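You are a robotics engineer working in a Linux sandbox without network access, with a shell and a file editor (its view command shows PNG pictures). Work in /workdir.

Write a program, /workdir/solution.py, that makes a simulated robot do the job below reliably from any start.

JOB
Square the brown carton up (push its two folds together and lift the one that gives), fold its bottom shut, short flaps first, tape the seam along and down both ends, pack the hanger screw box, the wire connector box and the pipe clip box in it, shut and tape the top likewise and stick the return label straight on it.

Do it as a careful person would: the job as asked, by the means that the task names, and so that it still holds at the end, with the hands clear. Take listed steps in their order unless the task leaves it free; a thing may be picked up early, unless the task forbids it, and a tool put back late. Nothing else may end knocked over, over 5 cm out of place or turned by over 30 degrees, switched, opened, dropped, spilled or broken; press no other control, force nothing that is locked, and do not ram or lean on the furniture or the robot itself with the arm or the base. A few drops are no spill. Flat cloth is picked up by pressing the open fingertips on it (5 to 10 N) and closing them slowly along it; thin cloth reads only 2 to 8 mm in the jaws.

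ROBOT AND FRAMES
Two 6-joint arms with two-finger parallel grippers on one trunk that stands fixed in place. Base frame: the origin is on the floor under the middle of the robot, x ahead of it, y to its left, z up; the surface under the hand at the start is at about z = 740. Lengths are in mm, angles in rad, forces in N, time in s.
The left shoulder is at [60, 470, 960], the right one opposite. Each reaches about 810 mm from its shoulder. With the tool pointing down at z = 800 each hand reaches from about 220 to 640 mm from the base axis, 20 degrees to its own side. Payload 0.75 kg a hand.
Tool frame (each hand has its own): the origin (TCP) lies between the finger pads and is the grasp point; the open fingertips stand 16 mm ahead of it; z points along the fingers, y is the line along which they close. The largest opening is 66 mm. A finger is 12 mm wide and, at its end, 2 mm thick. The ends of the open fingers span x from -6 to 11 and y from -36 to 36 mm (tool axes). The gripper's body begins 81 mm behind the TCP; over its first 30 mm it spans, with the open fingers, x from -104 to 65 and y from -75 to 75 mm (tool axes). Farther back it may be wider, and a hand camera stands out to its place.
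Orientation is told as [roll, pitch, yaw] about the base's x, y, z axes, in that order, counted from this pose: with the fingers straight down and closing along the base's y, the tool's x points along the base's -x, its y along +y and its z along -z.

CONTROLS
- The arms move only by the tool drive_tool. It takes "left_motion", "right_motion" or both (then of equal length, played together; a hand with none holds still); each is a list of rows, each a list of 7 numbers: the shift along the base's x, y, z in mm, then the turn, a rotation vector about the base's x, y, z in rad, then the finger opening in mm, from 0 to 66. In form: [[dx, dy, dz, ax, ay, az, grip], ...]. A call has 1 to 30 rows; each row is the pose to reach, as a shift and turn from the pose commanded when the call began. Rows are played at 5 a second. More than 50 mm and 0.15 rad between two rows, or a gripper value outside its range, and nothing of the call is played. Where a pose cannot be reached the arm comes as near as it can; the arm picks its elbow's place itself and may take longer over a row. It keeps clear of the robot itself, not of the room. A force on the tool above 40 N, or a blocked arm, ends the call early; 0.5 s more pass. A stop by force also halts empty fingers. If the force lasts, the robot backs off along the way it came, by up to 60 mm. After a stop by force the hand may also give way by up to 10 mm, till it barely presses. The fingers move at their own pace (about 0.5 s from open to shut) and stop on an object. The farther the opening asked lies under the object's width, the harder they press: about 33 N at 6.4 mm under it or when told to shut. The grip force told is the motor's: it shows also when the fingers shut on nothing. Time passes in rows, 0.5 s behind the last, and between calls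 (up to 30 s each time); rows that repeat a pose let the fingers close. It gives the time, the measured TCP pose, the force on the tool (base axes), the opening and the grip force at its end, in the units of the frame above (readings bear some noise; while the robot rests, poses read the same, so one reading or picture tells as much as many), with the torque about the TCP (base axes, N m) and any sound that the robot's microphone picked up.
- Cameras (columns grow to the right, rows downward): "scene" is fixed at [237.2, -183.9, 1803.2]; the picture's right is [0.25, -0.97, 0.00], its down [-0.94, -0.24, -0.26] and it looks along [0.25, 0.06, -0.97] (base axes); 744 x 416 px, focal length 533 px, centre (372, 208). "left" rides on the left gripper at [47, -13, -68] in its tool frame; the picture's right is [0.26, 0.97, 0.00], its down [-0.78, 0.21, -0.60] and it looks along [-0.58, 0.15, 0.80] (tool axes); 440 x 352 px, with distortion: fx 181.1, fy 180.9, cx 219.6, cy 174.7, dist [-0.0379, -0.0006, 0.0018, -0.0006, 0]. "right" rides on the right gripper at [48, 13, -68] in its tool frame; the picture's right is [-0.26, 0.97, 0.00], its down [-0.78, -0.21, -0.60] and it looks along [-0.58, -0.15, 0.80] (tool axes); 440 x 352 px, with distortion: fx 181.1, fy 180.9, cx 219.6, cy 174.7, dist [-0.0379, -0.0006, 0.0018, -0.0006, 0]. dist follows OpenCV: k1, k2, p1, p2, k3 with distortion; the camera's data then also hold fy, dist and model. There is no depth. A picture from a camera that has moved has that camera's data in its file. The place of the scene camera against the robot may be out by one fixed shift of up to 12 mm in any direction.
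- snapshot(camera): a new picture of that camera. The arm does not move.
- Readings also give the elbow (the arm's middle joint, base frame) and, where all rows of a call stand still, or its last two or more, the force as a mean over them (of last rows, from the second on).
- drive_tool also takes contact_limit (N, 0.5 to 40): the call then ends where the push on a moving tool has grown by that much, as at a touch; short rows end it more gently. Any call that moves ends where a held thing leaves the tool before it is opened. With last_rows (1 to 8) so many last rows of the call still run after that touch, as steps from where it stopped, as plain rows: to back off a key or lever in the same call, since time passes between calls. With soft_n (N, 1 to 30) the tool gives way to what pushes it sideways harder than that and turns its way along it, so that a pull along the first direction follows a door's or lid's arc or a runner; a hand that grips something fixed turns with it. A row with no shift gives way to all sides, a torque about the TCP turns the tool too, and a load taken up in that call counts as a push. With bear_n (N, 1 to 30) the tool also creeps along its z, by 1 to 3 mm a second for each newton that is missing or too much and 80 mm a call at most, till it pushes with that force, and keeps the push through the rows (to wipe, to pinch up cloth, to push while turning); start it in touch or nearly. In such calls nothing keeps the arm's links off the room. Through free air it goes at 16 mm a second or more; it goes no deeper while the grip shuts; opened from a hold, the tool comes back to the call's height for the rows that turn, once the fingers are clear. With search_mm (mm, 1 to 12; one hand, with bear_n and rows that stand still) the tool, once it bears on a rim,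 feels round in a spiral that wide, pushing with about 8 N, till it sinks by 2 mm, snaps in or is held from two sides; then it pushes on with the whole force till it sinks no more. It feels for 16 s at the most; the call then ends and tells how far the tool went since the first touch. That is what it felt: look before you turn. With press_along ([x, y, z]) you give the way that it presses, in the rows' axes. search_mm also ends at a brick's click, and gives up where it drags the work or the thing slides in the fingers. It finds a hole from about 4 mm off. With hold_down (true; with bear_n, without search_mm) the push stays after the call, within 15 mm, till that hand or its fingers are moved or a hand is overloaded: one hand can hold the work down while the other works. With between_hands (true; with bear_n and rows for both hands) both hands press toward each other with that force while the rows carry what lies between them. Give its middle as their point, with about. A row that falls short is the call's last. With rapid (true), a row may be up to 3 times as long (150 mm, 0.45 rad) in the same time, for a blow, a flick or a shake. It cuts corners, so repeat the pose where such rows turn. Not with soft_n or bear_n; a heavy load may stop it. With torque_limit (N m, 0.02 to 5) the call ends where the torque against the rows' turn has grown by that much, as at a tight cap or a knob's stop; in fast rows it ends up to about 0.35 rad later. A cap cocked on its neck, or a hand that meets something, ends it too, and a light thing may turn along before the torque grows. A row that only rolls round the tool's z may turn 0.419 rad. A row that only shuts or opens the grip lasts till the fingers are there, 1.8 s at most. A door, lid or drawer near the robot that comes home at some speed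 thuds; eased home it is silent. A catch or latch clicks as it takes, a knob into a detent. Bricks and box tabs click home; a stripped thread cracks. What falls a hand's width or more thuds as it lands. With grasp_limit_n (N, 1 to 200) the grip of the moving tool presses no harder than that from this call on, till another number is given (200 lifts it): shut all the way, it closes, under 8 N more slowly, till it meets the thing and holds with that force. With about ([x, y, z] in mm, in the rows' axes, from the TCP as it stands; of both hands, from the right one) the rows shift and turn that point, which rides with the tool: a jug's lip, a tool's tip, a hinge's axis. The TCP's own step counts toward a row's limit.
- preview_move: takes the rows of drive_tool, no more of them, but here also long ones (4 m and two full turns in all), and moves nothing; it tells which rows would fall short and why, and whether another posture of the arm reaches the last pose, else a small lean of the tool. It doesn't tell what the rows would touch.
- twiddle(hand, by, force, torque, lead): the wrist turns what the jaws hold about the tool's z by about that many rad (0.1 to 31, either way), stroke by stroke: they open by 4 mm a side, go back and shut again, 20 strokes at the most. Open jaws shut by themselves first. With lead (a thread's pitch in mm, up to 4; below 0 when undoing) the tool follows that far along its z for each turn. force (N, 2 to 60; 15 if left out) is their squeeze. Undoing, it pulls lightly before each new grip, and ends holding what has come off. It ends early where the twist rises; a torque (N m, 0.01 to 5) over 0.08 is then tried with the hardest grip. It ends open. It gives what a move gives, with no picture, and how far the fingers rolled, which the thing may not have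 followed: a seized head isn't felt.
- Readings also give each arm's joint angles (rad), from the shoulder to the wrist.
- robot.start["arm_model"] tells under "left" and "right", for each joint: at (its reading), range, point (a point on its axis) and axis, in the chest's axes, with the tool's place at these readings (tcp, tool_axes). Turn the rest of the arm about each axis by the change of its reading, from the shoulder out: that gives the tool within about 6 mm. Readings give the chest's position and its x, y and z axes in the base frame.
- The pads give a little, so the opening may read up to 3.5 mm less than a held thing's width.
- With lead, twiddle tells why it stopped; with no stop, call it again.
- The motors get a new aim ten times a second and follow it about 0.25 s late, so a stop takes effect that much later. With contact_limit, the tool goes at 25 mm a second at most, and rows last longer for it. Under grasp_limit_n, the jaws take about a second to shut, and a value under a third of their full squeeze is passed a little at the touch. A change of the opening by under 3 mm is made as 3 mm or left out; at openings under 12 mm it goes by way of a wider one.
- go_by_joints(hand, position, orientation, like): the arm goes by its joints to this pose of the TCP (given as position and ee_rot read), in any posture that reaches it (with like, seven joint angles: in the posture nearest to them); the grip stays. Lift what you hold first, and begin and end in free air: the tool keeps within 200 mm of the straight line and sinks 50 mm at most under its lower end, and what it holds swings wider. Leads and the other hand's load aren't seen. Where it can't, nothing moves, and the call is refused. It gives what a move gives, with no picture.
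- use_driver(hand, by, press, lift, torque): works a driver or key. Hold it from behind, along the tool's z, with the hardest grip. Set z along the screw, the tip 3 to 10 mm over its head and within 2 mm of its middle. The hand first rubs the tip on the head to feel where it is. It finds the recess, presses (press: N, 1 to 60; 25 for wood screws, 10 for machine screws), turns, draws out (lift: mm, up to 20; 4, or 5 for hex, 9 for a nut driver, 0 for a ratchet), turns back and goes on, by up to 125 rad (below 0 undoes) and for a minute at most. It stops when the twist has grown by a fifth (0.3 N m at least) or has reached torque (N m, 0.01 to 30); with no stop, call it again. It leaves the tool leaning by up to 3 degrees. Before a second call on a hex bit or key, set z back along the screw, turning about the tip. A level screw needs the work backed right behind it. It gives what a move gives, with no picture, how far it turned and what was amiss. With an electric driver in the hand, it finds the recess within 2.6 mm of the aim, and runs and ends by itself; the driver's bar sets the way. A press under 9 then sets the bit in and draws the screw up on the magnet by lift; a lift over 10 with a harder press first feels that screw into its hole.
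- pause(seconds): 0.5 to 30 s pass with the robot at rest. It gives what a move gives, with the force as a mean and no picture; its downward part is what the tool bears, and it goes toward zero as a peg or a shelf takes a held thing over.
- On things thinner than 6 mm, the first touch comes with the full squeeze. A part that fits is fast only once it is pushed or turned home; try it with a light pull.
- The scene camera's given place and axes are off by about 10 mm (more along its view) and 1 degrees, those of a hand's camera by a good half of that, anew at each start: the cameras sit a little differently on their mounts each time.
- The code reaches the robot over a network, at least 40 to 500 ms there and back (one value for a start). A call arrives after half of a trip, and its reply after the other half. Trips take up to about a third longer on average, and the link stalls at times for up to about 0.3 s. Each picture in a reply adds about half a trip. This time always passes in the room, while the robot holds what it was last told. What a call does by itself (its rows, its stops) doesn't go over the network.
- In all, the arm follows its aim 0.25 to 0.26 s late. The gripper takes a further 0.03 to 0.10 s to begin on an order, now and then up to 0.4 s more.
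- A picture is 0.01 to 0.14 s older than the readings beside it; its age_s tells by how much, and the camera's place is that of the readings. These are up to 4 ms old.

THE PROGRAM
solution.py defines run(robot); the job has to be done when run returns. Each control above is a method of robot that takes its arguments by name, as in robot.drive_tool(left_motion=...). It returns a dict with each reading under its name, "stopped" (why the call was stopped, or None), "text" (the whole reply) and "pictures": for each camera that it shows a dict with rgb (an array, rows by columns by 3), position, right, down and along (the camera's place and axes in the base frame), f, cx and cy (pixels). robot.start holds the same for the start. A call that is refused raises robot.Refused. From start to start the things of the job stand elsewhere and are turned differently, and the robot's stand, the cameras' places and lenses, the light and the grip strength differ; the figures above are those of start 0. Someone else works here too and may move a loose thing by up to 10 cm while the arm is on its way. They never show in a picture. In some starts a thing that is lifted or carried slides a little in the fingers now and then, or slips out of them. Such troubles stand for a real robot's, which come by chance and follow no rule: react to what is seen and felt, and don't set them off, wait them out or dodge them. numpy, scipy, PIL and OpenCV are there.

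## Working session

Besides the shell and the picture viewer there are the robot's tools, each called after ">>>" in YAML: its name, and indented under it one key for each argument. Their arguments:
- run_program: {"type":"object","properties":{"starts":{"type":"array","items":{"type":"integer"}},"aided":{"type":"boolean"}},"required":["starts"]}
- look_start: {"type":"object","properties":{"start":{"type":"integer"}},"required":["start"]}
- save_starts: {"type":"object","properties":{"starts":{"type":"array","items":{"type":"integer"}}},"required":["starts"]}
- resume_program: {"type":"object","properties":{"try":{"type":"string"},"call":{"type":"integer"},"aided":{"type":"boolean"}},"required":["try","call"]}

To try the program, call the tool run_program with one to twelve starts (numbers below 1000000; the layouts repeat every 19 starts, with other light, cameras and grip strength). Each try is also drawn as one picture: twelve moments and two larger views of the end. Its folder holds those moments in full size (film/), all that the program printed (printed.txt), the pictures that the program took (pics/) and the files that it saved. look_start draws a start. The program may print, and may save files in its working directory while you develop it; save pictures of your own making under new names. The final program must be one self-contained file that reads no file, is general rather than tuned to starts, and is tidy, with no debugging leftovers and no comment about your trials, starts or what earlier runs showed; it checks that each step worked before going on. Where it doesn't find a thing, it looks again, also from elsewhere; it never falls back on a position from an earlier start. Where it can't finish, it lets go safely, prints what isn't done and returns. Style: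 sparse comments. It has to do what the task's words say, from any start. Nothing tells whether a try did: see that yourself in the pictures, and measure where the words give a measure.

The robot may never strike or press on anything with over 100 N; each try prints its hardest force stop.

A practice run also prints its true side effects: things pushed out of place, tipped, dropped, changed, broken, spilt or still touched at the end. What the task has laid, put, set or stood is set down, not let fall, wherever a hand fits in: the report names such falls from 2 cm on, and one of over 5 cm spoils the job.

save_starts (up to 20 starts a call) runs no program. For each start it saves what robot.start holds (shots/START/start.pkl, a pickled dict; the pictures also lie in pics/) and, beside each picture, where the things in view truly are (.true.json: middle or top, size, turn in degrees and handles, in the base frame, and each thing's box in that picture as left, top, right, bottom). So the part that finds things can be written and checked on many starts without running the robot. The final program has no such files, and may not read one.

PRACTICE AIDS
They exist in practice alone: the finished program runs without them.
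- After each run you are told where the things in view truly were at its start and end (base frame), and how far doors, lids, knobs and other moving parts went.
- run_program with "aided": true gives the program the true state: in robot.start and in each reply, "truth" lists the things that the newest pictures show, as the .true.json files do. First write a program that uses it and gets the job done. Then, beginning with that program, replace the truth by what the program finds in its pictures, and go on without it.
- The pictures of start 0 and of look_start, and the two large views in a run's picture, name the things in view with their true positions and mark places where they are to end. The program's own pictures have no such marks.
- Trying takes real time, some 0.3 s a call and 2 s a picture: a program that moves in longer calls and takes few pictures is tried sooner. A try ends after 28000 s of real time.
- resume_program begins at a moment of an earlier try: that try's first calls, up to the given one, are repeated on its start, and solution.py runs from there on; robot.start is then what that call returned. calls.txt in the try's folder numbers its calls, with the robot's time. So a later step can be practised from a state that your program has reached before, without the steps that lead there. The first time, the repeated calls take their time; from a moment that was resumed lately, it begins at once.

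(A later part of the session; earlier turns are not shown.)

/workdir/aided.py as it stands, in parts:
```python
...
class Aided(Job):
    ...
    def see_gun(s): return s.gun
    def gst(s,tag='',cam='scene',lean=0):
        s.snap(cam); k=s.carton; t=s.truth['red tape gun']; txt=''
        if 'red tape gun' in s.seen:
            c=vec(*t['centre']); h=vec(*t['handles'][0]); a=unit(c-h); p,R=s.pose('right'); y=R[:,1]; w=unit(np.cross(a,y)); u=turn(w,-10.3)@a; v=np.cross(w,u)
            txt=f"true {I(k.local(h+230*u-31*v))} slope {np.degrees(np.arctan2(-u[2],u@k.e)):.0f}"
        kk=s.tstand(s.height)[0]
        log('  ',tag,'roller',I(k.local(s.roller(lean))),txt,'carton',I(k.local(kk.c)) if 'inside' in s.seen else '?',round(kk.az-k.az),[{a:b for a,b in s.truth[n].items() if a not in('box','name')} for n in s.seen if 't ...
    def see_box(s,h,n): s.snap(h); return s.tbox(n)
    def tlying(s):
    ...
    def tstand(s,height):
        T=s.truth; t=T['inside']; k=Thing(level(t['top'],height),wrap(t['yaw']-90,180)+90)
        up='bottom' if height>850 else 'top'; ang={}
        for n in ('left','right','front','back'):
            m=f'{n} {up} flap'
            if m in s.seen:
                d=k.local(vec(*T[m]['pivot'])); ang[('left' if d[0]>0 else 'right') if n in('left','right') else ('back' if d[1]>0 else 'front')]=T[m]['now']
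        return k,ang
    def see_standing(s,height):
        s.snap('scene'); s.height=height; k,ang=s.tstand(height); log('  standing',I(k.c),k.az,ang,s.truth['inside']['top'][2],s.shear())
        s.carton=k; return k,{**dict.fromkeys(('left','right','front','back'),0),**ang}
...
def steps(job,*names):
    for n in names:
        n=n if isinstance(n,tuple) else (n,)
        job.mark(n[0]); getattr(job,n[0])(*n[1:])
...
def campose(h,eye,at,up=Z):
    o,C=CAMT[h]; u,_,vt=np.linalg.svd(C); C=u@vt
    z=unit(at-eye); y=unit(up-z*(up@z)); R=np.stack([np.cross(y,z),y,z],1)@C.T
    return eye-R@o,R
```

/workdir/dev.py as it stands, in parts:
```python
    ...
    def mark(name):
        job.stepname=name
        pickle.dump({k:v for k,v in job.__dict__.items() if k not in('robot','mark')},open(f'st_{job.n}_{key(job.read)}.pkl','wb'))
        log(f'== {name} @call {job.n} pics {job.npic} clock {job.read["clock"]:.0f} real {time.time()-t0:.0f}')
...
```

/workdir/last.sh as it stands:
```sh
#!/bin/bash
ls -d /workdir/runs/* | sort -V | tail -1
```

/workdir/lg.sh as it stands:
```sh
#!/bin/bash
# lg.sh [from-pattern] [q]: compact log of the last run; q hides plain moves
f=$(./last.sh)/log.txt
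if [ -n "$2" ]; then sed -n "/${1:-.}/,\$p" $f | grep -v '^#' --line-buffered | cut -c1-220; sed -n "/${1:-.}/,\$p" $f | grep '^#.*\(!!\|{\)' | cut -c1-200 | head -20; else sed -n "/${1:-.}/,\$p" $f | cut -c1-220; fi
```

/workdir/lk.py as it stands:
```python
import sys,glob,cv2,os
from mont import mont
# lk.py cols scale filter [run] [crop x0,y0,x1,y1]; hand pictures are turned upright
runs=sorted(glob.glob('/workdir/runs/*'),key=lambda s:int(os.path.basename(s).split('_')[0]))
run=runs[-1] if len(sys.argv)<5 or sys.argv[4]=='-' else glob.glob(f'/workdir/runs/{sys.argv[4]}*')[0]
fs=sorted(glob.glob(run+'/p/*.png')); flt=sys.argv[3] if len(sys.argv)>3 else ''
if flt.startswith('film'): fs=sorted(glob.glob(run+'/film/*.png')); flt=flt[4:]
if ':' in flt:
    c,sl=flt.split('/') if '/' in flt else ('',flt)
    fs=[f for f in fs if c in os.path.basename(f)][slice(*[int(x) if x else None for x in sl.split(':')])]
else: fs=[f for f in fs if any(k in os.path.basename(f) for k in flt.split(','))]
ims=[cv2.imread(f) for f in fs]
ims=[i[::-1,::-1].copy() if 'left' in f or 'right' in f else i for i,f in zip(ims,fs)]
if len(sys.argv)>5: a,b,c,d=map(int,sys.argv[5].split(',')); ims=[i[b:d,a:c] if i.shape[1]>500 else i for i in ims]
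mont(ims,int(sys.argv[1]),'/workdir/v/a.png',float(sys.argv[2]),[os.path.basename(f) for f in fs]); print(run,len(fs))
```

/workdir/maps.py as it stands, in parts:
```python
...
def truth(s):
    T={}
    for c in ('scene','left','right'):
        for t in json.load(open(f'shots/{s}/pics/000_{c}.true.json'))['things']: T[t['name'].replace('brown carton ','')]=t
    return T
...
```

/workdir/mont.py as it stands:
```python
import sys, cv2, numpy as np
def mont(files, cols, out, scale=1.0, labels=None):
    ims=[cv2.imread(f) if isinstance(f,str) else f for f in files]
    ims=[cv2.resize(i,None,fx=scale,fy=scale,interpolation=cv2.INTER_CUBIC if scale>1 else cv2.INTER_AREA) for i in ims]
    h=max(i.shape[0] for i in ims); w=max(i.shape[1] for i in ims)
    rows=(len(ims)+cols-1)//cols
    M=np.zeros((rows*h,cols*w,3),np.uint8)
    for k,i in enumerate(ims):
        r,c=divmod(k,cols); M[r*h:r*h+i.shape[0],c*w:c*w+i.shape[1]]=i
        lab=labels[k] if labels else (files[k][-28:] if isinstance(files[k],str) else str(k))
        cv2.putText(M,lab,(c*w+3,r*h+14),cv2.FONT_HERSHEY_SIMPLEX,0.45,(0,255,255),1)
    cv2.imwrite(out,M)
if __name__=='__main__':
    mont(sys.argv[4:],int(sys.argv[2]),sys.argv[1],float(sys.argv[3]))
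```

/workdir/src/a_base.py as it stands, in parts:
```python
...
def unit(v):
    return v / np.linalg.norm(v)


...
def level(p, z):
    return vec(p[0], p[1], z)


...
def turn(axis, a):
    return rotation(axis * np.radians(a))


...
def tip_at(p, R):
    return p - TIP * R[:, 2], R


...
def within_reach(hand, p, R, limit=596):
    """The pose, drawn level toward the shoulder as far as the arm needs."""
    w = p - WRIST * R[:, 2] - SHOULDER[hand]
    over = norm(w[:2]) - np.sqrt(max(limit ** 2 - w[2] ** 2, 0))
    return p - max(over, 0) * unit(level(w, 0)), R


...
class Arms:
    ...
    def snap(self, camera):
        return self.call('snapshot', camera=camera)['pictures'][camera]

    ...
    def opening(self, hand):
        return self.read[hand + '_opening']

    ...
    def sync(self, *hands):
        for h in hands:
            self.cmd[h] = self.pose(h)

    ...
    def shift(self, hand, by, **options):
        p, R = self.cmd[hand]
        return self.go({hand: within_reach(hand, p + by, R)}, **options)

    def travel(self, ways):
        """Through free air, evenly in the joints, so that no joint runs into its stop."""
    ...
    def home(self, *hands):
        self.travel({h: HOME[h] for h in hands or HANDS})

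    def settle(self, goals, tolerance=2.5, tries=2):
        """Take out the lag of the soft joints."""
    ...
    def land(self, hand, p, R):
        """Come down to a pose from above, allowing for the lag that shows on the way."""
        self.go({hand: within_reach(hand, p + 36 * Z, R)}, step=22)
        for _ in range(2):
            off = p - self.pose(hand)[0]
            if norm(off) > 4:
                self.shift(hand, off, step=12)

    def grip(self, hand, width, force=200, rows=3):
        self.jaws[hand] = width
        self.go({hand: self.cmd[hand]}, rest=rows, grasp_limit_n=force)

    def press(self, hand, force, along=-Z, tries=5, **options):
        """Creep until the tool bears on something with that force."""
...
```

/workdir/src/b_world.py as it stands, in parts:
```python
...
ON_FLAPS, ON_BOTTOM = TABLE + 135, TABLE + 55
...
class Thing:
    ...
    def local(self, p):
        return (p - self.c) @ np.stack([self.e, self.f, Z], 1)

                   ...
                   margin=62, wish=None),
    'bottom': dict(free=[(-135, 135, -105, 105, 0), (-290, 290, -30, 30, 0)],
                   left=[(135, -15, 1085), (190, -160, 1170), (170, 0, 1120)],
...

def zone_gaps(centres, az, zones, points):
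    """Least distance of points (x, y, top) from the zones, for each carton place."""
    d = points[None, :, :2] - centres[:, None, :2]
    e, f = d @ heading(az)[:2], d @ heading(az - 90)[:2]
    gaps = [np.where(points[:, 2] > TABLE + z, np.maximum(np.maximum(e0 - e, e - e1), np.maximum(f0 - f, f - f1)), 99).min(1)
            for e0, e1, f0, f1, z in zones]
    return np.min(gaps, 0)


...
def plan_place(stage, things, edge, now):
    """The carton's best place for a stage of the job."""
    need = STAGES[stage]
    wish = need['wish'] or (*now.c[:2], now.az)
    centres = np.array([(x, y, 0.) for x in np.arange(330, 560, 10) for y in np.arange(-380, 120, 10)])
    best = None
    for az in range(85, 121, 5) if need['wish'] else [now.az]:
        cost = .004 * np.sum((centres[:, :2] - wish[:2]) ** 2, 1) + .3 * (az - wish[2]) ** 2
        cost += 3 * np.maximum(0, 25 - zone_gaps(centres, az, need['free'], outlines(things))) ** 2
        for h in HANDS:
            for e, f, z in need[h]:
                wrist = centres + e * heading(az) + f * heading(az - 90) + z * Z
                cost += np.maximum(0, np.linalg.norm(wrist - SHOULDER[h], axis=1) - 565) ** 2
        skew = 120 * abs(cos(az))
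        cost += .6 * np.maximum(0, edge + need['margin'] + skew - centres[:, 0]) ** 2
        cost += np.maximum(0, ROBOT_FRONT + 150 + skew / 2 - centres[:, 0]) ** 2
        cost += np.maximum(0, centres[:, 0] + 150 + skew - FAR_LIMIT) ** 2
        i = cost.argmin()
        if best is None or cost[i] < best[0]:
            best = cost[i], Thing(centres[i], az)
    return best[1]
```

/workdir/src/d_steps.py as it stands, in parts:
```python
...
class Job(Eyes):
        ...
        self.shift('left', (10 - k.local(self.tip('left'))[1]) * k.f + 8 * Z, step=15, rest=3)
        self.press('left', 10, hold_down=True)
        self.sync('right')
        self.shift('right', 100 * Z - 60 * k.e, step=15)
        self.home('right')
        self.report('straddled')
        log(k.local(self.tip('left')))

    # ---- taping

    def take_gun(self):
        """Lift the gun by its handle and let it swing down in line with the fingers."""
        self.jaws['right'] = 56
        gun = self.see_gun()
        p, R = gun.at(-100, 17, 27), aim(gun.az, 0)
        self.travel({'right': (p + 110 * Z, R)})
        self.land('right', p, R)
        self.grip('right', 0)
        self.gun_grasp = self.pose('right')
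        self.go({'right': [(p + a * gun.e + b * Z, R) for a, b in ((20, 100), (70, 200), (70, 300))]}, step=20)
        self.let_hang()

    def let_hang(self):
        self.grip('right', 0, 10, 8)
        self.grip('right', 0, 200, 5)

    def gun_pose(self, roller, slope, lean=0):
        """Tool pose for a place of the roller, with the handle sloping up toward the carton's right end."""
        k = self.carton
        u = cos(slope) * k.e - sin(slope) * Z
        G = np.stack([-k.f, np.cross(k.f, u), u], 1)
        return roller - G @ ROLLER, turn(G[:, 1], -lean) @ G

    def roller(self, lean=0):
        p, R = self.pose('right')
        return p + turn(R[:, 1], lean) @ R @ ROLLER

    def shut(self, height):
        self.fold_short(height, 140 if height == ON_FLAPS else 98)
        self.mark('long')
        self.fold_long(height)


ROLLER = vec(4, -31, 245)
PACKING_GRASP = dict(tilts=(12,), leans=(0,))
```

```bash
cd /workdir && ./lg.sh; python3 lk.py 2 1.2 -2:
```

```text
#174 R(549,-315,1070) lag(1,1,40) F(15,-2,-6) g22
#175 R(548,-317,1014) lag(3,2,16) F(3,1,5) g22 {'heard': 'rip'}
   on roller (17,-3,53) true (27,2,69) slope 10 carton (-0,1,0) 0 []
#177 R(580,-374,1008) lag(6,-1,22) F(-11,3,3) g22 {'heard': 'rip, rip'}
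   (-60, 50) roller (-48,-6,46) true (-37,2,68) slope 9 carton (-0,1,0) 0 []
#179 R(605,-417,1007) lag(6,-1,23) F(-13,4,2) g22 {'heard': 'rip, rip'}
   (-110, 50) roller (-98,-5,46) true (-87,1,70) slope 8 carton (-0,1,0) 0 []
#181 R(616,-434,1009) lag(5,-1,23) F(-13,6,1) g22 {'heard': 'rip'}
   (-130, 52) roller (-119,-4,47) true (-107,2,69) slope 9 carton (-0,1,0) 0 []
#183 R(623,-448,1011) lag(5,-1,24) F(-14,6,1) g22
   (-145, 55) roller (-135,-5,47) true (-123,2,69) slope 9 carton (-0,1,0) 0 []
#185 R(628,-463,1004) lag(6,6,31) F(-15,6,-3) g22
   (-155, 55) roller (-157,-7,24) true (-151,2,25) slope 18 carton (-0,1,0) 0 []
#187 R(618,-451,985) lag(3,15,45) F(18,-9,-9) g22
   (-130, 50) roller (-142,-9,5) true (-142,0,-3) slope 21 carton (-0,1,0) 0 []
#189 R(606,-436,983) lag(2,22,42) F(17,-9,-8) g24
   (-105, 45) roller (-125,-8,-0) true (-140,4,-30) slope 28 carton (-0,1,0) 0 []
#191 R(602,-431,973) lag(4,22,32) F(9,-7,-4) g25 {'heard': 'snap'}
   (-100, 25) roller (-120,-8,-14) true (-140,5,-48) slope 30 carton (-0,1,0) 0 []
#193 R(602,-428,955) lag(4,19,25) F(-0,-5,0) g25
   (-100, 0) roller (-119,-6,-34) true (-139,6,-67) slope 31 carton (-0,1,0) 0 []
#195 R(602,-428,941) lag(4,18,24) F(3,-5,-0) g25
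   (-100, -15) roller (-118,-7,-49) true (-140,5,-82) slope 31 carton (-0,1,0) 0 []
== down @call 196 pics 28 clock 342 real 43
#197 R(682,-555,998) lag(24,-28,12) F(-11,6,0) g24 !!stopped in row 17 (right hand): the force on the tool passed its limit {'right hand out of reach, approached as far as the arm can': 'row 16 (row 16: joint 2 at its en
   off roller (-273,-4,0) true (-284,-1,-33) slope 30 carton (-1,-0,0) 0 []
#199 R(681,-547,934) lag(-32,133,136) F(-3,2,-7) g24 !!stopped in row 3 (right hand): the force on the tool passed its limit 
#200 L(400,-76,1032) lag(-3,3,16) F(1,-2,-5) g66
#201 L(272,-3,1065) lag(-1,2,-8) F(-7,14,-7) g66
#203 L(292,469,1101) lag(-2,1,-11) F(6,-1,4) g66
   end roller (-357,196,-12) true (-288,-6,-82) slope 31 carton (-0,-1,0) 0 []
== end @call 204 pics 31 clock 356 real 60
/workdir/runs/060_start5 2
```

View /workdir/v/a.png

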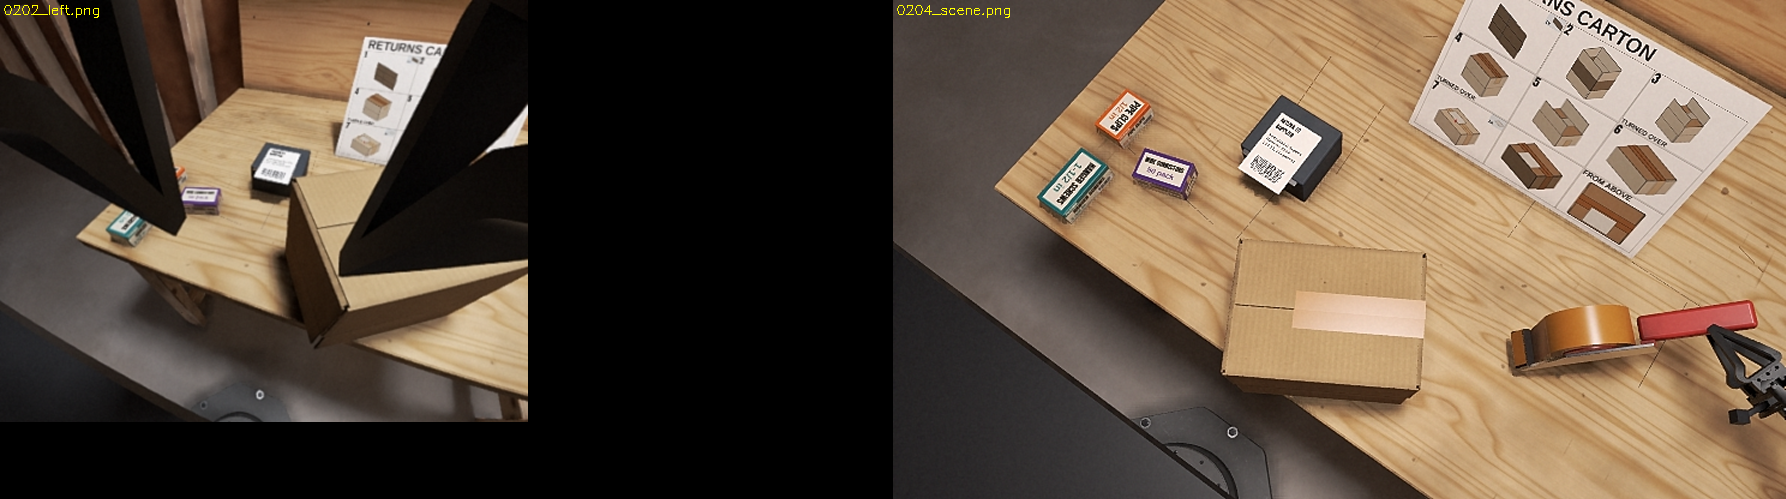

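```bash
cd /workdir && cat > cfg.py <<'E'
exec(open('/workdir/aided.py').read())
def main(job):
    s=job; k=s.carton; L=55
    def g(e,z,ph=18): return s.gun_pose(k.at(e,3,z),ph,L)
    s.go({'right':[g(-230,90,50),g(-100,140,20),g(10,130)]},step=25)
    s.go({'right':g(10,50)},step=8)
    s.go({'right':[g(-70,52),g(-125,55,8)]},step=10); s.gst('end',lean=L)
    for e,z in ((-140,70),(-150,85),(-160,85),(-130,85),(-105,85),(-100,65),(-100,45),(-100,25),(-100,5)):
        s.go({'right':g(e,z,4)},step=6); s.gst((e,z),lean=L)
    s.go({'right':[g(-160,10,4),g(-200,60,30),g(-250,20,70)]},step=12); s.gst('off',lean=L)
    s.go({'right':[s.gun_pose(k.at(-300,40,-50),90,L)]},step=25); s.let_hang()
    s.sync('left'); s.shift('left',100*Z)
    s.jaws['left']=66; p,R=tip_at(k.at(20,-55,56),aim(k.az+170,55,90)); s.home('left')
    s.mark('strip2')
    s.go({'right':s.gun_pose(k.at(-300,40,-50),90,0)},step=25); s.let_hang(); s.go({'right':campose('right',k.at(-290,-60,230),k.at(-124,0,30),-k.f)}); s.snap('right')
E
```

```text
(no output)
```

>>> resume_program:
  try: "059_start5"
  call: 173
  aided: true

```text
start 5: the program ran to its end; ended at 368 s after 34 calls; force stops 1, the hardest at 40 N; side effects: rt gun is still touched; picture: runs/061_start5/film.png
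truly, at the start (base frame, mm): hanger screw box middle [398.0, 162.0, 760.0], turned 84.0 degrees; brown carton inside top [475.0, -165.0, 828.0], turned -90.0 degrees; wire connector box middle [503.0, 227.0, 760.0], turned -74.0 degrees; pipe clip box middle [512.0, 92.0, 758.0], turned 139.0 degrees; return label middle [620.0, 80.0, 815.0], turned -90.0 degrees; brown carton left bottom flap middle [430.0, -130.0, 749.0], turned to 0.0 degrees (shut 90.0, open 0.0); brown carton front bottom flap middle [426.0, -165.0, 742.0], turned to 0.0 degrees (shut 90.0, open 0.0); brown carton left wall middle [520.0, -130.0, 749.0], turned to 2.0 degrees (shut 90.0, open 0.0); brown carton back bottom flap middle [426.0, -335.0, 752.0], turned to 0.0 degrees (shut 90.0, open 0.0); brown carton back wall middle [520.0, -335.0, 752.0], turned to 178.0 degrees (shut 90.0, open 0.0); brown carton left top flap middle [610.0, -130.0, 749.0], turned to 0.0 degrees (shut 90.0, open 0.0); brown carton front top flap middle [614.0, -165.0, 742.0], turned to 0.0 degrees (shut 90.0, open 0.0); label feeder middle [646.0, 80.0, 777.0], turned -90.0 degrees; brown carton back top flap middle [614.0, -335.0, 752.0], turned to 0.0 degrees (shut 90.0, open 0.0)
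truly, at the end (base frame, mm): brown carton middle [360.0, -172.0, 876.0], turned -60.0 degrees; hanger screw box middle [407.0, 331.0, 760.0], turned 180.0 degrees; brown carton inside top [436.0, -129.0, 921.0], turned -60.0 degrees; wire connector box middle [503.0, 227.0, 760.0], turned -74.0 degrees; pipe clip box middle [543.0, 345.0, 758.0], turned 179.0 degrees; return label middle [620.0, 80.0, 815.0], turned -90.0 degrees; red tape gun middle [608.0, -327.0, 899.0], turned 138.0 degrees; brown carton right wall middle [496.0, -235.0, 876.0], turned to 89.6 degrees (shut 90.0, open 0.0); brown carton right bottom flap middle [475.0, -198.0, 923.0], turned to 90.1 degrees (shut 90.0, open 0.0); brown carton right top flap middle [496.0, -235.0, 787.0], turned to 1.4 degrees (shut 90.0, open 0.0); brown carton back bottom flap middle [474.0, -108.0, 927.0], turned to 90.2 degrees (shut 90.0, open 0.0); brown carton front bottom flap middle [398.0, -151.0, 927.0], turned to 90.3 degrees (shut 90.0, open 0.0); brown carton back wall middle [512.0, -87.0, 876.0], turned to 90.4 degrees (shut 90.0, open 0.0); leaflet middle [909.0, -250.0, 873.0], turned -90.0 degrees; brown carton back top flap middle [511.0, -88.0, 783.0], turned to 1.7 degrees (shut 90.0, open 0.0); brown carton left bottom flap middle [397.0, -61.0, 923.0], turned to 90.0 degrees (shut 90.0, open 0.0)
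truly, parts that move: brown carton left bottom flap turns from 90 (shut) to 0 (open) degrees: 0 at the start, 0 to 90.1 on the way, 90 at the end; brown carton front bottom flap turns from 90 (shut) to 0 (open) degrees: 0 at the start, 0 to 90.3 on the way, 90.3 at the end; brown carton left wall turns from 90 (shut) to 0 (open) degrees: 2 at the start, 2 to 89.6 on the way, 89.6 at the end; brown carton back bottom flap turns from 90 (shut) to 0 (open) degrees: 0 at the start, 0 to 90.3 on the way, 90.2 at the end; brown carton back wall turns from 90 (shut) to 0 (open) degrees: 178 at the start, 90.4 to 178 on the way, 90.4 at the end; brown carton left top flap turns from 90 (shut) to 0 (open) degrees: 0 at the start, 0 to 0 on the way, 0 at the end; brown carton front top flap turns from 90 (shut) to 0 (open) degrees: 0 at the start, -2.2 to 0 on the way, -0.8 at the end; brown carton back top flap turns from 90 (shut) to 0 (open) degrees: 0 at the start, 0 to 1.7 on the way, 1.7 at the end
```

```bash
cd /workdir && ./lg.sh; python3 lk.py 2 1.2 -2:
```

```text
#174 R(547,-316,1070) lag(1,1,40) F(15,-2,-6) g22
#175 R(546,-318,1014) lag(3,3,16) F(2,1,5) g22 {'heard': 'rip'}
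#176 R(616,-444,969) lag(7,-1,26) F(-13,4,3) g22 {'heard': 'rip, rip, rip'}
   end roller (-117,-9,44) true (-110,-3,68) slope -1 carton (-0,1,0) 0 []
#178 R(627,-462,965) lag(6,0,28) F(-14,5,2) g22
   (-140, 70) roller (-136,-6,52) true (-132,-1,64) slope -0 carton (-0,1,0) 0 []
#180 R(632,-470,978) lag(6,0,30) F(-14,7,-1) g22
   (-150, 85) roller (-148,-7,53) true (-143,-1,55) slope 5 carton (-0,1,0) 0 []
#182 R(638,-480,978) lag(6,1,30) F(-15,7,-2) g22
   (-160, 85) roller (-158,-7,53) true (-154,-0,54) slope 5 carton (-0,1,0) 0 []
#184 R(625,-473,964) lag(3,20,44) F(18,-12,-11) g22 {'heard': 'rip'}
   (-130, 85) roller (-145,-8,44) true (-142,-2,39) slope 5 carton (-0,1,0) 0 []
#186 R(614,-461,966) lag(1,30,42) F(17,-12,-11) g25 {'heard': 'rip'}
   (-105, 85) roller (-131,-6,41) true (-142,2,1) slope 16 carton (-0,1,0) 0 []
#188 R(611,-458,960) lag(2,31,28) F(8,-8,-3) g25
   (-100, 65) roller (-127,-6,29) true (-141,5,-13) slope 18 carton (0,1,0) 0 []
#190 R(611,-456,945) lag(3,29,23) F(4,-7,0) g25
   (-100, 45) roller (-126,-6,11) true (-142,5,-32) slope 19 carton (0,1,0) 0 []
#192 R(610,-455,924) lag(3,28,24) F(2,-7,0) g26
   (-100, 25) roller (-125,-6,-10) true (-140,7,-53) slope 19 carton (0,1,0) 0 []
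#194 R(609,-454,901) lag(4,27,27) F(-9,-1,2) g26
   (-100, 5) roller (-123,-6,-31) true (-139,5,-75) slope 19 carton (0,1,0) 0 []
#196 R(594,-399,1095) lag(0,4,41) F(17,-3,-1) g22 {'heard': 'snap'}
   off roller (-247,-14,-19) true (-251,-12,-28) slope 70 carton (0,1,0) 0 []
#198 R(604,-345,1037) lag(4,-0,33) F(10,-0,-2) g22
#199 R(604,-346,1035) lag(4,1,35) F(8,0,-2) g22
#200 R(604,-346,1035) lag(4,1,35) F(7,0,-1) g22
#201 L(408,-62,1004) lag(-10,-11,43) F(1,-2,-6) g66
#202 L(305,479,1074) lag(-15,-9,16) F(7,-0,4) g66
== strip2 @call 202 pics 28 clock 360 real 64
#203 R(605,-348,1044) lag(4,3,26) F(-15,-3,-9) g22 {'right hand out of reach, approached as far as the arm can': 'row 7 (row 7: the arm is stretched; short by 1.0 mm and 0.052 rad)'}
#204 R(605,-348,1041) lag(0,0,3) F(-10,-3,-7) g22
#205 R(604,-348,1041) lag(0,1,2) F(-7,-1,-5) g22
#206 R(606,-347,1010) lag(-86,-12,32) F(-22,-4,-11) g22 !!stopped in row 3 (right hand): the force on the tool passed its limit 
== end @call 207 pics 29 clock 368 real 73
/workdir/runs/061_start5 2
```

```bash
cd /workdir && python3 -c "
import cv2; im=cv2.imread('runs/061_start5/film.png'); print(im.shape); h=im.shape[0]; cv2.imwrite('v/a.png',im[int(h*.6):])"; ls runs/061_start5
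```

```text
(1000, 1280, 3)
calls.txt
film
film.png
log.txt
p
pics
printed.txt
solution.py
st_202_360.0_305_604.pkl
st_207_367.5_303_606.pkl
times.txt
```

View /workdir/v/a.png

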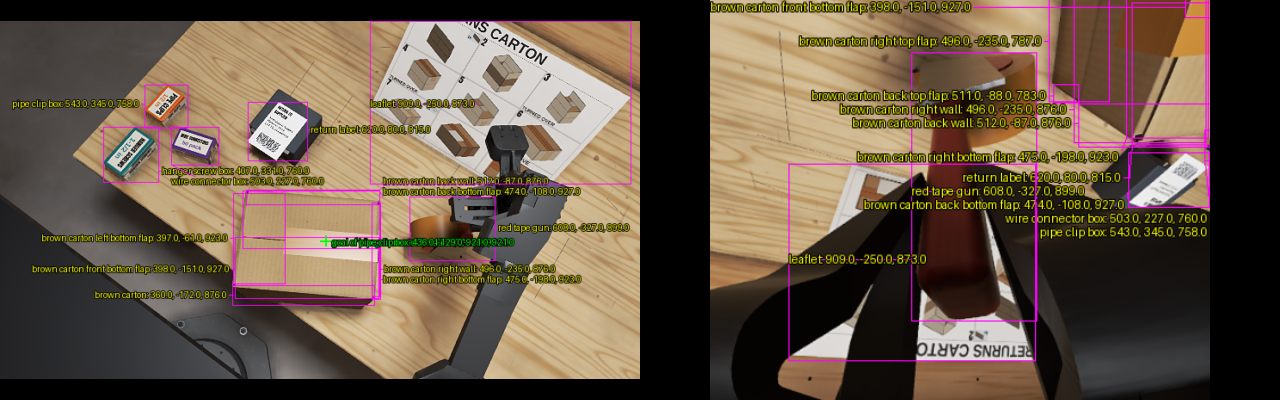

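```bash
cd /workdir && python3 lk.py 1 2 0207
```

```text
/workdir/runs/061_start5 1
```

View /workdir/v/a.png

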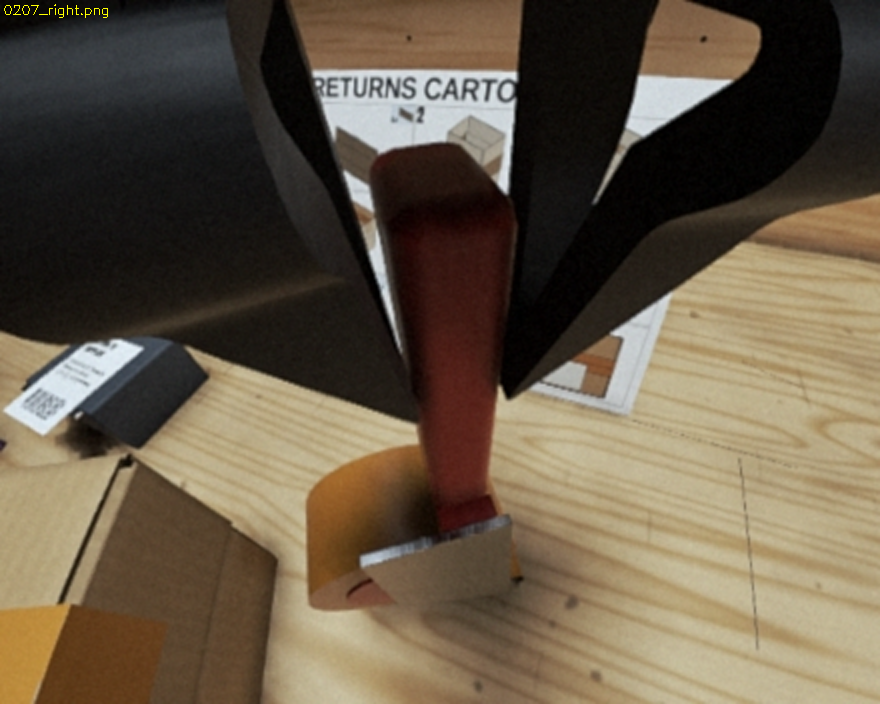

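```bash
cd /workdir && cat > cfg.py <<'E'
exec(open('/workdir/aided.py').read())
def main(job):
    s=job; k,_=s.see_standing(ON_FLAPS); L=55
    def g(e,z,ph=85): return s.gun_pose(k.at(e,0,z),ph,L)
    s.go({'right':[g(-250,110),g(100,105),g(185,95),g(185,15)]},step=25); s.gst('beside',lean=L)
    s.jaws['left']=30; p,R=tip_at(k.at(55,-62,56),aim(k.az-135,62))
    s.travel({'left':(p+25*Z-70*k.f+60*k.e,R)}); s.go({'left':(p+30*Z,R)},step=15); s.settle({'left':(p+15*Z,R)},4); s.press('left',14,hold_down=True); s.gst('anchored',lean=L)
    s.mark('far')
    for e,z in ((150,15),(130,15),(110,15),(95,15),(95,45),(100,70),(110,85),(110,100),(110,75),(80,70),(0,70)):
        s.go({'right':g(e,z)},step=6); s.gst((e,z),lean=L)
    s.go({'right':[g(-20,110),g(-160,130),g(-300,60)]},step=15); s.gst('off',lean=L)
    s.sync('left'); s.shift('left',60*Z+60*k.e); s.travel({'left':campose('left',k.at(270,30,190),k.at(124,0,60))}); s.snap('left'); s.home('left'); s.gst('end')
E
```

```text
(no output)
```

>>> resume_program:
  try: "061_start5"
  call: 202
  aided: true

```text
start 5: the program ran to its end; ended at 371 s after 4 calls; force stops 0; side effects: rt gun is still touched; rt gun does not stay where it was left; picture: runs/062_start5/film.png
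truly, at the start (base frame, mm): hanger screw box middle [398.0, 162.0, 760.0], turned 84.0 degrees; brown carton inside top [475.0, -165.0, 828.0], turned -90.0 degrees; wire connector box middle [503.0, 227.0, 760.0], turned -74.0 degrees; pipe clip box middle [512.0, 92.0, 758.0], turned 139.0 degrees; return label middle [620.0, 80.0, 815.0], turned -90.0 degrees; brown carton left bottom flap middle [430.0, -130.0, 749.0], turned to 0.0 degrees (shut 90.0, open 0.0); brown carton front bottom flap middle [426.0, -165.0, 742.0], turned to 0.0 degrees (shut 90.0, open 0.0); brown carton left wall middle [520.0, -130.0, 749.0], turned to 2.0 degrees (shut 90.0, open 0.0); brown carton back bottom flap middle [426.0, -335.0, 752.0], turned to 0.0 degrees (shut 90.0, open 0.0); brown carton back wall middle [520.0, -335.0, 752.0], turned to 178.0 degrees (shut 90.0, open 0.0); brown carton left top flap middle [610.0, -130.0, 749.0], turned to 0.0 degrees (shut 90.0, open 0.0); brown carton front top flap middle [614.0, -165.0, 742.0], turned to 0.0 degrees (shut 90.0, open 0.0); label feeder middle [646.0, 80.0, 777.0], turned -90.0 degrees; brown carton back top flap middle [614.0, -335.0, 752.0], turned to 0.0 degrees (shut 90.0, open 0.0)
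truly, at the end (base frame, mm): brown carton middle [256.0, 49.0, 888.0], turned -55.0 degrees; hanger screw box middle [407.0, 331.0, 760.0], turned 180.0 degrees; wire connector box middle [503.0, 227.0, 760.0], turned -74.0 degrees; pipe clip box middle [543.0, 345.0, 758.0], turned 179.0 degrees; return label middle [620.0, 80.0, 815.0], turned -90.0 degrees; brown carton back bottom flap middle [367.0, 117.0, 941.0], turned to 90.4 degrees (shut 90.0, open 0.0); brown carton back wall middle [399.0, 148.0, 892.0], turned to 90.4 degrees (shut 90.0, open 0.0); red tape gun middle [357.0, 46.0, 1045.0], turned -49.0 degrees; brown carton left bottom flap middle [285.0, 156.0, 947.0], turned to 91.1 degrees (shut 90.0, open 0.0); brown carton right bottom flap middle [375.0, 29.0, 924.0], turned to 91.3 degrees (shut 90.0, open 0.0); brown carton front bottom flap middle [295.0, 67.0, 939.0], turned to 90.3 degrees (shut 90.0, open 0.0); brown carton left wall middle [258.0, 197.0, 908.0], turned to 89.6 degrees (shut 90.0, open 0.0); brown carton right wall middle [397.0, 0.0, 872.0], turned to 89.6 degrees (shut 90.0, open 0.0); brown carton front top flap middle [249.0, 61.0, 795.0], turned to -0.8 degrees (shut 90.0, open 0.0); label feeder middle [646.0, 80.0, 777.0], turned -90.0 degrees
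truly, parts that move: brown carton left bottom flap turns from 90 (shut) to 0 (open) degrees: 0 at the start, 0 to 91.1 on the way, 91.1 at the end; brown carton front bottom flap turns from 90 (shut) to 0 (open) degrees: 0 at the start, 0 to 90.3 on the way, 90.3 at the end; brown carton left wall turns from 90 (shut) to 0 (open) degrees: 2 at the start, 2 to 89.6 on the way, 89.6 at the end; brown carton back bottom flap turns from 90 (shut) to 0 (open) degrees: 0 at the start, 0 to 90.4 on the way, 90.4 at the end; brown carton back wall turns from 90 (shut) to 0 (open) degrees: 178 at the start, 90.4 to 178 on the way, 90.4 at the end; brown carton left top flap turns from 90 (shut) to 0 (open) degrees: 0 at the start, 0 to 0 on the way, 0 at the end; brown carton front top flap turns from 90 (shut) to 0 (open) degrees: 0 at the start, -2.2 to 0 on the way, -0.8 at the end; brown carton back top flap turns from 90 (shut) to 0 (open) degrees: 0 at the start, 0 to 0 on the way, 0 at the end
```

```bash
cd /workdir && ./lg.sh; python3 lk.py 2 1.2 -2:
```

```text
  standing (436,-129,875) 120.0 {'left': 90.0, 'right': 90.1, 'front': 90.3, 'back': 90.2} 921.0 [89.6]
#204 R(334,41,1162) lag(8,1,-25) F(1,10,31) g25 {'heard': 'rip, snap'}
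   beside roller (191,11,40) true (145,31,47) slope 94 carton ? 0 []
#206 L(442,170,1002) lag(-191,-262,-38) F(1,14,-2) g30 {'left hand out of reach, approached as far as the arm can': 'row 16 (row 16: the arm would meet the other arm; short by 6.0 mm and 0.017 rad)'}
Traceback (most recent call last):
  File "/workdir/dev.py", line 55, in run
    try: S.main(job)
         ~~~~~~^^^^^
  File "cfg", line 7, in main
  File "/workdir/src/a_base.py", line 221, in travel
    raise Failed('an arm was stopped on its way')
sol.Failed: an arm was stopped on its way

== end @call 206 pics 30 clock 371 real 15
/workdir/runs/062_start5 2
```

```bash
cd /workdir && cat > cfg.py <<'E'
exec(open('/workdir/aided.py').read())
def main(job):
    s=job; k,_=s.see_standing(ON_FLAPS); L=55
    def g(e,z,ph=82): return s.gun_pose(k.at(e,0,z),ph,L)
    s.jaws['left']=30; p,R=tip_at(k.at(50,-62,56),aim(k.az-135,62))
    s.travel({'left':(p+70*Z-40*k.f+60*k.e,R)}); s.land('left',p+12*Z,R); s.press('left',14,hold_down=True)
    s.go({'right':[g(-250,150,60),g(160,150,55),g(195,110,62),g(190,10)]},step=25); s.gst('beside',lean=L)
    s.mark('far')
    for e,z,ph in ((150,10,82),(130,10,82),(110,10,82),(95,10,82),(95,45,80),(100,70,78),(110,85,75),(110,100,72),(110,75,70),(80,70,65),(0,70,60)):
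        s.go({'right':g(e,z,ph)},step=6); s.gst((e,z),lean=L)
    s.go({'right':[g(-20,140,60),g(-160,150,60),g(-300,60)]},step=15); s.gst('off',lean=L)
    s.sync('left'); s.shift('left',60*Z+60*k.e); s.travel({'left':campose('left',k.at(270,30,190),k.at(124,0,60))}); s.snap('left'); s.home('left'); s.gst('end')
E
```

```text
(no output)
```

>>> resume_program:
  try: "061_start5"
  call: 202
  aided: true

```text
start 5: the program ran to its end; ended at 417 s after 38 calls; force stops 0; side effects: rt gun is still touched; picture: runs/063_start5/film.png
truly, at the start (base frame, mm): hanger screw box middle [398.0, 162.0, 760.0], turned 84.0 degrees; brown carton inside top [475.0, -165.0, 828.0], turned -90.0 degrees; wire connector box middle [503.0, 227.0, 760.0], turned -74.0 degrees; pipe clip box middle [512.0, 92.0, 758.0], turned 139.0 degrees; return label middle [620.0, 80.0, 815.0], turned -90.0 degrees; brown carton left bottom flap middle [430.0, -130.0, 749.0], turned to 0.0 degrees (shut 90.0, open 0.0); brown carton front bottom flap middle [426.0, -165.0, 742.0], turned to 0.0 degrees (shut 90.0, open 0.0); brown carton left wall middle [520.0, -130.0, 749.0], turned to 2.0 degrees (shut 90.0, open 0.0); brown carton back bottom flap middle [426.0, -335.0, 752.0], turned to 0.0 degrees (shut 90.0, open 0.0); brown carton back wall middle [520.0, -335.0, 752.0], turned to 178.0 degrees (shut 90.0, open 0.0); brown carton left top flap middle [610.0, -130.0, 749.0], turned to 0.0 degrees (shut 90.0, open 0.0); brown carton front top flap middle [614.0, -165.0, 742.0], turned to 0.0 degrees (shut 90.0, open 0.0); label feeder middle [646.0, 80.0, 777.0], turned -90.0 degrees; brown carton back top flap middle [614.0, -335.0, 752.0],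 turned to 0.0 degrees (shut 90.0, open 0.0)
truly, at the end (base frame, mm): brown carton middle [372.0, -214.0, 876.0], turned -75.0 degrees; hanger screw box middle [407.0, 331.0, 760.0], turned 180.0 degrees; brown carton inside top [456.0, -192.0, 921.0], turned -75.0 degrees; wire connector box middle [503.0, 227.0, 760.0], turned -74.0 degrees; pipe clip box middle [543.0, 345.0, 758.0], turned 179.0 degrees; return label middle [620.0, 80.0, 815.0], turned -90.0 degrees; red tape gun middle [600.0, -344.0, 1029.0], turned 93.0 degrees; brown carton right bottom flap middle [477.0, -268.0, 923.0], turned to 90.0 degrees (shut 90.0, open 0.0); brown carton right wall middle [488.0, -310.0, 876.0], turned to 89.6 degrees (shut 90.0, open 0.0); brown carton back bottom flap middle [499.0, -181.0, 927.0], turned to 90.1 degrees (shut 90.0, open 0.0); brown carton front bottom flap middle [414.0, -203.0, 927.0], turned to 90.3 degrees (shut 90.0, open 0.0); brown carton back wall middle [541.0, -170.0, 876.0], turned to 90.4 degrees (shut 90.0, open 0.0); brown carton left bottom flap middle [436.0, -116.0, 923.0], turned to 90.0 degrees (shut 90.0, open 0.0); brown carton left wall middle [425.0, -74.0, 876.0], turned to 89.6 degrees (shut 90.0, open 0.0)
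truly, parts that move: brown carton left bottom flap turns from 90 (shut) to 0 (open) degrees: 0 at the start, 0 to 90 on the way, 90 at the end; brown carton front bottom flap turns from 90 (shut) to 0 (open) degrees: 0 at the start, 0 to 90.3 on the way, 90.3 at the end; brown carton left wall turns from 90 (shut) to 0 (open) degrees: 2 at the start, 2 to 89.6 on the way, 89.6 at the end; brown carton back bottom flap turns from 90 (shut) to 0 (open) degrees: 0 at the start, 0 to 90.2 on the way, 90.1 at the end; brown carton back wall turns from 90 (shut) to 0 (open) degrees: 178 at the start, 90.4 to 178 on the way, 90.4 at the end; brown carton left top flap turns from 90 (shut) to 0 (open) degrees: 0 at the start, 0 to 1.3 on the way, 1.3 at the end; brown carton front top flap turns from 90 (shut) to 0 (open) degrees: 0 at the start, -0.8 to 0 on the way, 0 at the end; brown carton back top flap turns from 90 (shut) to 0 (open) degrees: 0 at the start, 0 to 0 on the way, 0 at the end
```

```bash
cd /workdir && ./lg.sh; python3 lk.py 2 1.2 -2:
```

```text
  standing (436,-129,875) 120.0 {'left': 90.0, 'right': 90.1, 'front': 90.3, 'back': 90.2} 921.0 [89.6]
#204 L(284,-69,984) lag(-5,-12,25) F(-2,11,0) g30
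#205 L(352,-99,961) lag(-8,-14,26) F(-4,16,-1) g30
#206 L(344,-113,952) lag(-9,-13,24) F(-3,18,-1) g30
#207 L(347,-119,942) lag(-12,-8,34) F(-1,-3,14) g30 bear14
#208 L(347,-119,942) lag(-12,-8,0) F(1,-4,16) g30 bear14
#209 R(366,-9,1152) lag(4,3,30) F(-4,-6,-6) g22
#210 R(340,32,1099) lag(6,3,33) F(-5,-13,-9) g22
   beside roller (190,-19,-23) true (174,-16,-34) slope 84 carton (0,0,0) 0 []
== far @call 211 pics 30 clock 381 real 30
#212 R(362,3,1089) lag(4,-3,43) F(7,17,-2) g22
   (150, 10) roller (152,-18,-32) true (139,-15,-45) slope 84 carton (0,0,0) 0 []
#214 R(366,-10,1090) lag(10,-8,42) F(6,18,-2) g22
   (130, 10) roller (149,-21,-31) true (138,-17,-44) slope 81 carton (0,0,0) 0 []
#216 R(370,-22,1090) lag(16,-13,42) F(5,19,-2) g22
   (110, 10) roller (142,-25,-30) true (138,-19,-43) slope 79 carton (0,-1,0) 0 []
#218 R(372,-30,1091) lag(22,-17,41) F(4,20,-2) g22
   (95, 10) roller (139,-28,-29) true (142,-19,-42) slope 76 carton (0,-1,0) 0 []
#220 R(379,-40,1118) lag(19,-15,49) F(2,11,-7) g22
   (95, 45) roller (133,-31,-1) true (140,-15,-14) slope 74 carton (-0,-1,0) 0 []
#222 R(385,-44,1140) lag(14,-14,52) F(-0,6,-12) g22
   (100, 70) roller (130,-27,21) true (140,-13,8) slope 72 carton (-0,-1,0) 0 []
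#224 R(392,-50,1155) lag(10,-10,50) F(-1,6,-10) g22
   (110, 85) roller (129,-24,37) true (136,-10,25) slope 71 carton (-0,-1,0) 0 []
#226 R(399,-61,1167) lag(8,-11,50) F(1,5,-11) g22
   (110, 100) roller (129,-23,52) true (136,-7,40) slope 69 carton (-0,-1,0) 0 []
#228 R(403,-69,1153) lag(9,-10,38) F(7,14,2) g22
   (110, 75) roller (132,-20,40) true (138,-5,29) slope 66 carton (-0,-1,0) 0 []
#230 R(422,-106,1144) lag(15,-17,36) F(8,14,0) g22
   (80, 70) roller (122,-25,42) true (139,-6,36) slope 56 carton (-0,-1,0) 0 []
#232 R(477,-196,1143) lag(11,-14,29) F(2,7,-1) g23 {'heard': 'rip'}
   (0, 70) roller (31,-18,48) true (65,24,55) slope 49 carton (-65,-14,0) -15 []
#234 R(592,-392,1144) lag(-1,3,38) F(13,-2,2) g22 {'heard': 'snap'}
   off roller (-295,-16,23) true (-290,47,12) slope 79 carton (-65,-14,0) -15 []
#236 L(315,-64,962) lag(2,-3,40) F(3,-14,-3) g30
#237 L(346,64,973) lag(2,-3,35) F(8,-11,1) g30
#239 L(290,471,1067) lag(-0,-1,23) F(7,0,3) g30
   end roller (-305,192,110) true (-290,48,12) slope 80 carton (-65,-14,0) -15 []
== end @call 240 pics 44 clock 417 real 91
/workdir/runs/063_start5 2
```

```bash
cd /workdir && python3 - <<'E'
s=open('src/d_steps.py').read()
old=s[s.index("    # ---- taping"):s.index("    def shut(self, height):")]
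new='''    # ---- taping

    def take_gun(self):
        """Lift the gun by its handle and let it swing down to the far side of the fingers."""
        self.jaws['right'] = 56
        gun = self.see_gun()
        p, R = gun.at(-102, 17, 27), aim(gun.az, 0)
        self.travel({'right': (p + 110 * Z, R)})
        self.land('right', p, R)
        self.grip('right', 0)
        self.gun_grasp = self.pose('right')
        self.go({'right': [(p + a * gun.e + b * Z, R) for a, b in ((20, 100), (70, 200), (70, 320))]}, step=20)
        self.go({'right': (level(p + 70 * gun.e, TABLE + 370), aim(gun.az, LEAN))})
        self.let_hang('right')

    def let_hang(self, hand):
        self.grip(hand, 0, 10, 8)
        self.grip(hand, 0, 200, 5)

    def gun_pose(self, hand, along, up, slope):
        """Tool pose for a place of the roller over the seam; along and the handle point to the hand's own side."""
        k = self.carton
        R = turn(k.f, SIDE[hand] * (slope - 90)) @ aim(k.az - 90, LEAN)
        return k.at(SIDE[hand] * along, 0, up) - R @ ROLLER[hand], R

    def roller(self, hand):
        p, R = self.pose(hand)
        return self.carton.local(p + R @ ROLLER[hand]) * (SIDE[hand], 1, 1)

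    def lay_strip(self, hand):
        """From the middle of the seam to the hand's own end and down that wall."""
        k, off = self.carton, np.zeros(3)

        def pose(along, up, slope):
            p, R = self.gun_pose(hand, along + off[0], up + off[2], slope)
            return within_reach(hand, p + off[1] * k.f, R)

        def roll(*stations, step=8):
            self.sounds.clear()
            self.go({hand: [pose(*s) for s in stations]}, step=step)
            self.gst(stations[-1], hand)
            return ' '.join(self.sounds).count('rip')

        self.go({hand: [pose(120, 170, 40), pose(-5, 160, 18), pose(-5, 130, 18)]}, step=25)
        off += (-5, 0, 130) - self.roller(hand)
        log('off', off)
        rips = roll((-10, 20, 18))
        rips += roll((50, 20, 18), (118, 22, 8), step=10)
        roll((138, 45, 4), (162, 62, 4))
        off[2] += np.clip(60 - self.roller(hand)[2], -12, 12)
        for along in range(134, 95, -8):
            if roll((along, 62, 4)):
                break
        roll((along - 4, 62, 4), (along - 4, 30, 4), step=5)
        roll((along - 4, 10, 4), step=5)
        roll((along + 10, 10, 30), (along + 14, 15, 58), step=14)
        roll((215, 50, 65), (260, 130, 80), step=20)

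    def pass_gun(self, giver, taker):
        """Hand the hanging gun over above the carton."""
        roller = vec(290, 0, self.carton.c[2] + 112)
        at = {h: (roller + vec(31 * -1, 0, LEVER[h]), aim(-90 * SIDE[h], LEAN)) for h in HANDS}
        self.jaws[taker] = 66
        p, R = at[taker]
        back = p + SIDE[taker] * 90 * Y + 15 * Z
        self.travel({giver: within_reach(giver, at[giver][0] + 35 * Z, at[giver][1]), taker: within_reach(taker, back + SIDE[taker] * 60 * Y, R)})
        self.settle({giver: at[giver], taker: (back, R)}, 3)
        self.let_hang(giver)
        p = p + self.pose(giver)[0] - at[giver][0]
        self.snap(taker)
        self.shift(taker, p + SIDE[taker] * 40 * Y - self.pose(taker)[0], step=15)
        self.settle({taker: (p + SIDE[taker] * 35 * Y, R)}, 2.5)
        self.shift(taker, p - self.pose(taker)[0], step=10)
        self.settle({taker: (p, R)}, 3)
        self.snap(taker)
        self.grip(taker, 0)
        self.grip(giver, 66)
        self.shift(giver, SIDE[giver] * 110 * Y + 10 * Z, step=20)
        self.let_hang(taker)

    def hold_carton(self, hand):
        k = self.carton
        self.jaws[hand] = 50
        p, R = tip_at(k.at(SIDE[hand] * 80, 0, 56), aim(k.az + 90 + 90 * SIDE[hand], 45))
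        self.travel({hand: (p + 80 * Z + SIDE[hand] * 30 * k.e, R)})
        self.land(hand, p + 14 * Z, R)
        self.press(hand, 12, hold_down=True)

    def tape(self):
        self.take_gun()
        self.mark('strip1')
        self.lay_strip('right')
        self.mark('pass1')
        self.tape2()

    def tape2(self):
        self.sync('left')
        self.shift('left', 90 * Z + 90 * self.carton.e)
        self.pass_gun('right', 'left')
        self.mark('strip2')
        self.travel({'left': self.gun_pose('left', 250, 150, 80)})
        self.hold_carton('right')
        self.lay_strip('left')
        self.mark('pass2')
        self.sync('right')
        self.shift('right', 90 * Z - 90 * self.carton.e)
        self.pass_gun('left', 'right')
        self.home('left')

'''
s=s.replace(old,new).replace("ROLLER = vec(4, -31, 245)\n","LEAN, LEVER = 55, {'left': 190, 'right': 242}\nROLLER = {h: aim(0, LEAN).T @ vec(0, 31 * SIDE[h], -LEVER[h]) for h in HANDS}\n")
open('src/d_steps.py','w').write(s)
s=open('aided.py').read()
old=s[s.index("    def gst("):s.index("    def see_box(")]
new='''    def gst(s,tag,hand):
        if not getattr(s,'watch',1): return
        s.snap('scene'); k=s.carton; t=s.truth['red tape gun']; txt=''
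        if 'red tape gun' in s.seen:
            c=vec(*t['centre']); h=vec(*t['handles'][0]); a=unit(c-h); p,R=s.pose(hand); w=unit(np.cross(a,-SIDE[hand]*R[:,1])); u=turn(w,-10.3)@a; v=np.cross(w,u)
            txt=f"true {I(k.local(h+230*u-31*v)*(SIDE[hand],1,1))} slope {np.degrees(np.arctan2(-u[2],-SIDE[hand]*u@k.e)):.0f} grasp {I(np.stack([u,v,w])@(p-h))}"
        kk=s.tstand(s.height)[0]
        log('  ',tag,'est',I(s.roller(hand)),txt,'g',s.opening(hand),'carton',I(k.local(kk.c)) if 'inside' in s.seen else '?',round(kk.az-k.az))
'''
s=s.replace(old,new); open('aided.py','w').write(s)
s=open('src/b_world.py').read()
old=s[s.index("    'bottom': dict("):s.index("def zone_gaps")]
new='''    'bottom': dict(free=[(-135, 135, -100, 100, 0), (-290, 290, -30, 30, 0)],
                   left=[(218, 83, 1150), (221, -115, 1170), (150, 0, 1110)],
                   right=[(-91, -87, 1180), (-87, 46, 1150), (-497, -164, 930), (-340, 0, 875)],
                   margin=102, wish=(385, -70, 90)),
    'top': dict(free=[(-135, 135, -100, 100, 0), (-400, 340, -45, 35, 0)],
                left=[(218, 83, 1070), (221, -115, 1090), (45, 0, 975), (90, 0, 1160)],
                right=[(-91, -87, 1100), (-87, 46, 1070), (-497, -164, 850), (-340, 0, 815)],
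                margin=92, wish=(400, -50, 90)),
}


'''
s=s.replace(old,new).replace("range(85, 121, 5)","range(80, 111, 5)")
open('src/b_world.py','w').write(s)
E
cat > cfg.py <<'E'
exec(open('/workdir/aided.py').read())
def main(job):
    steps(job,'stand_up',('shut',ON_FLAPS),'tape')
E
```

```text
(no output)
```

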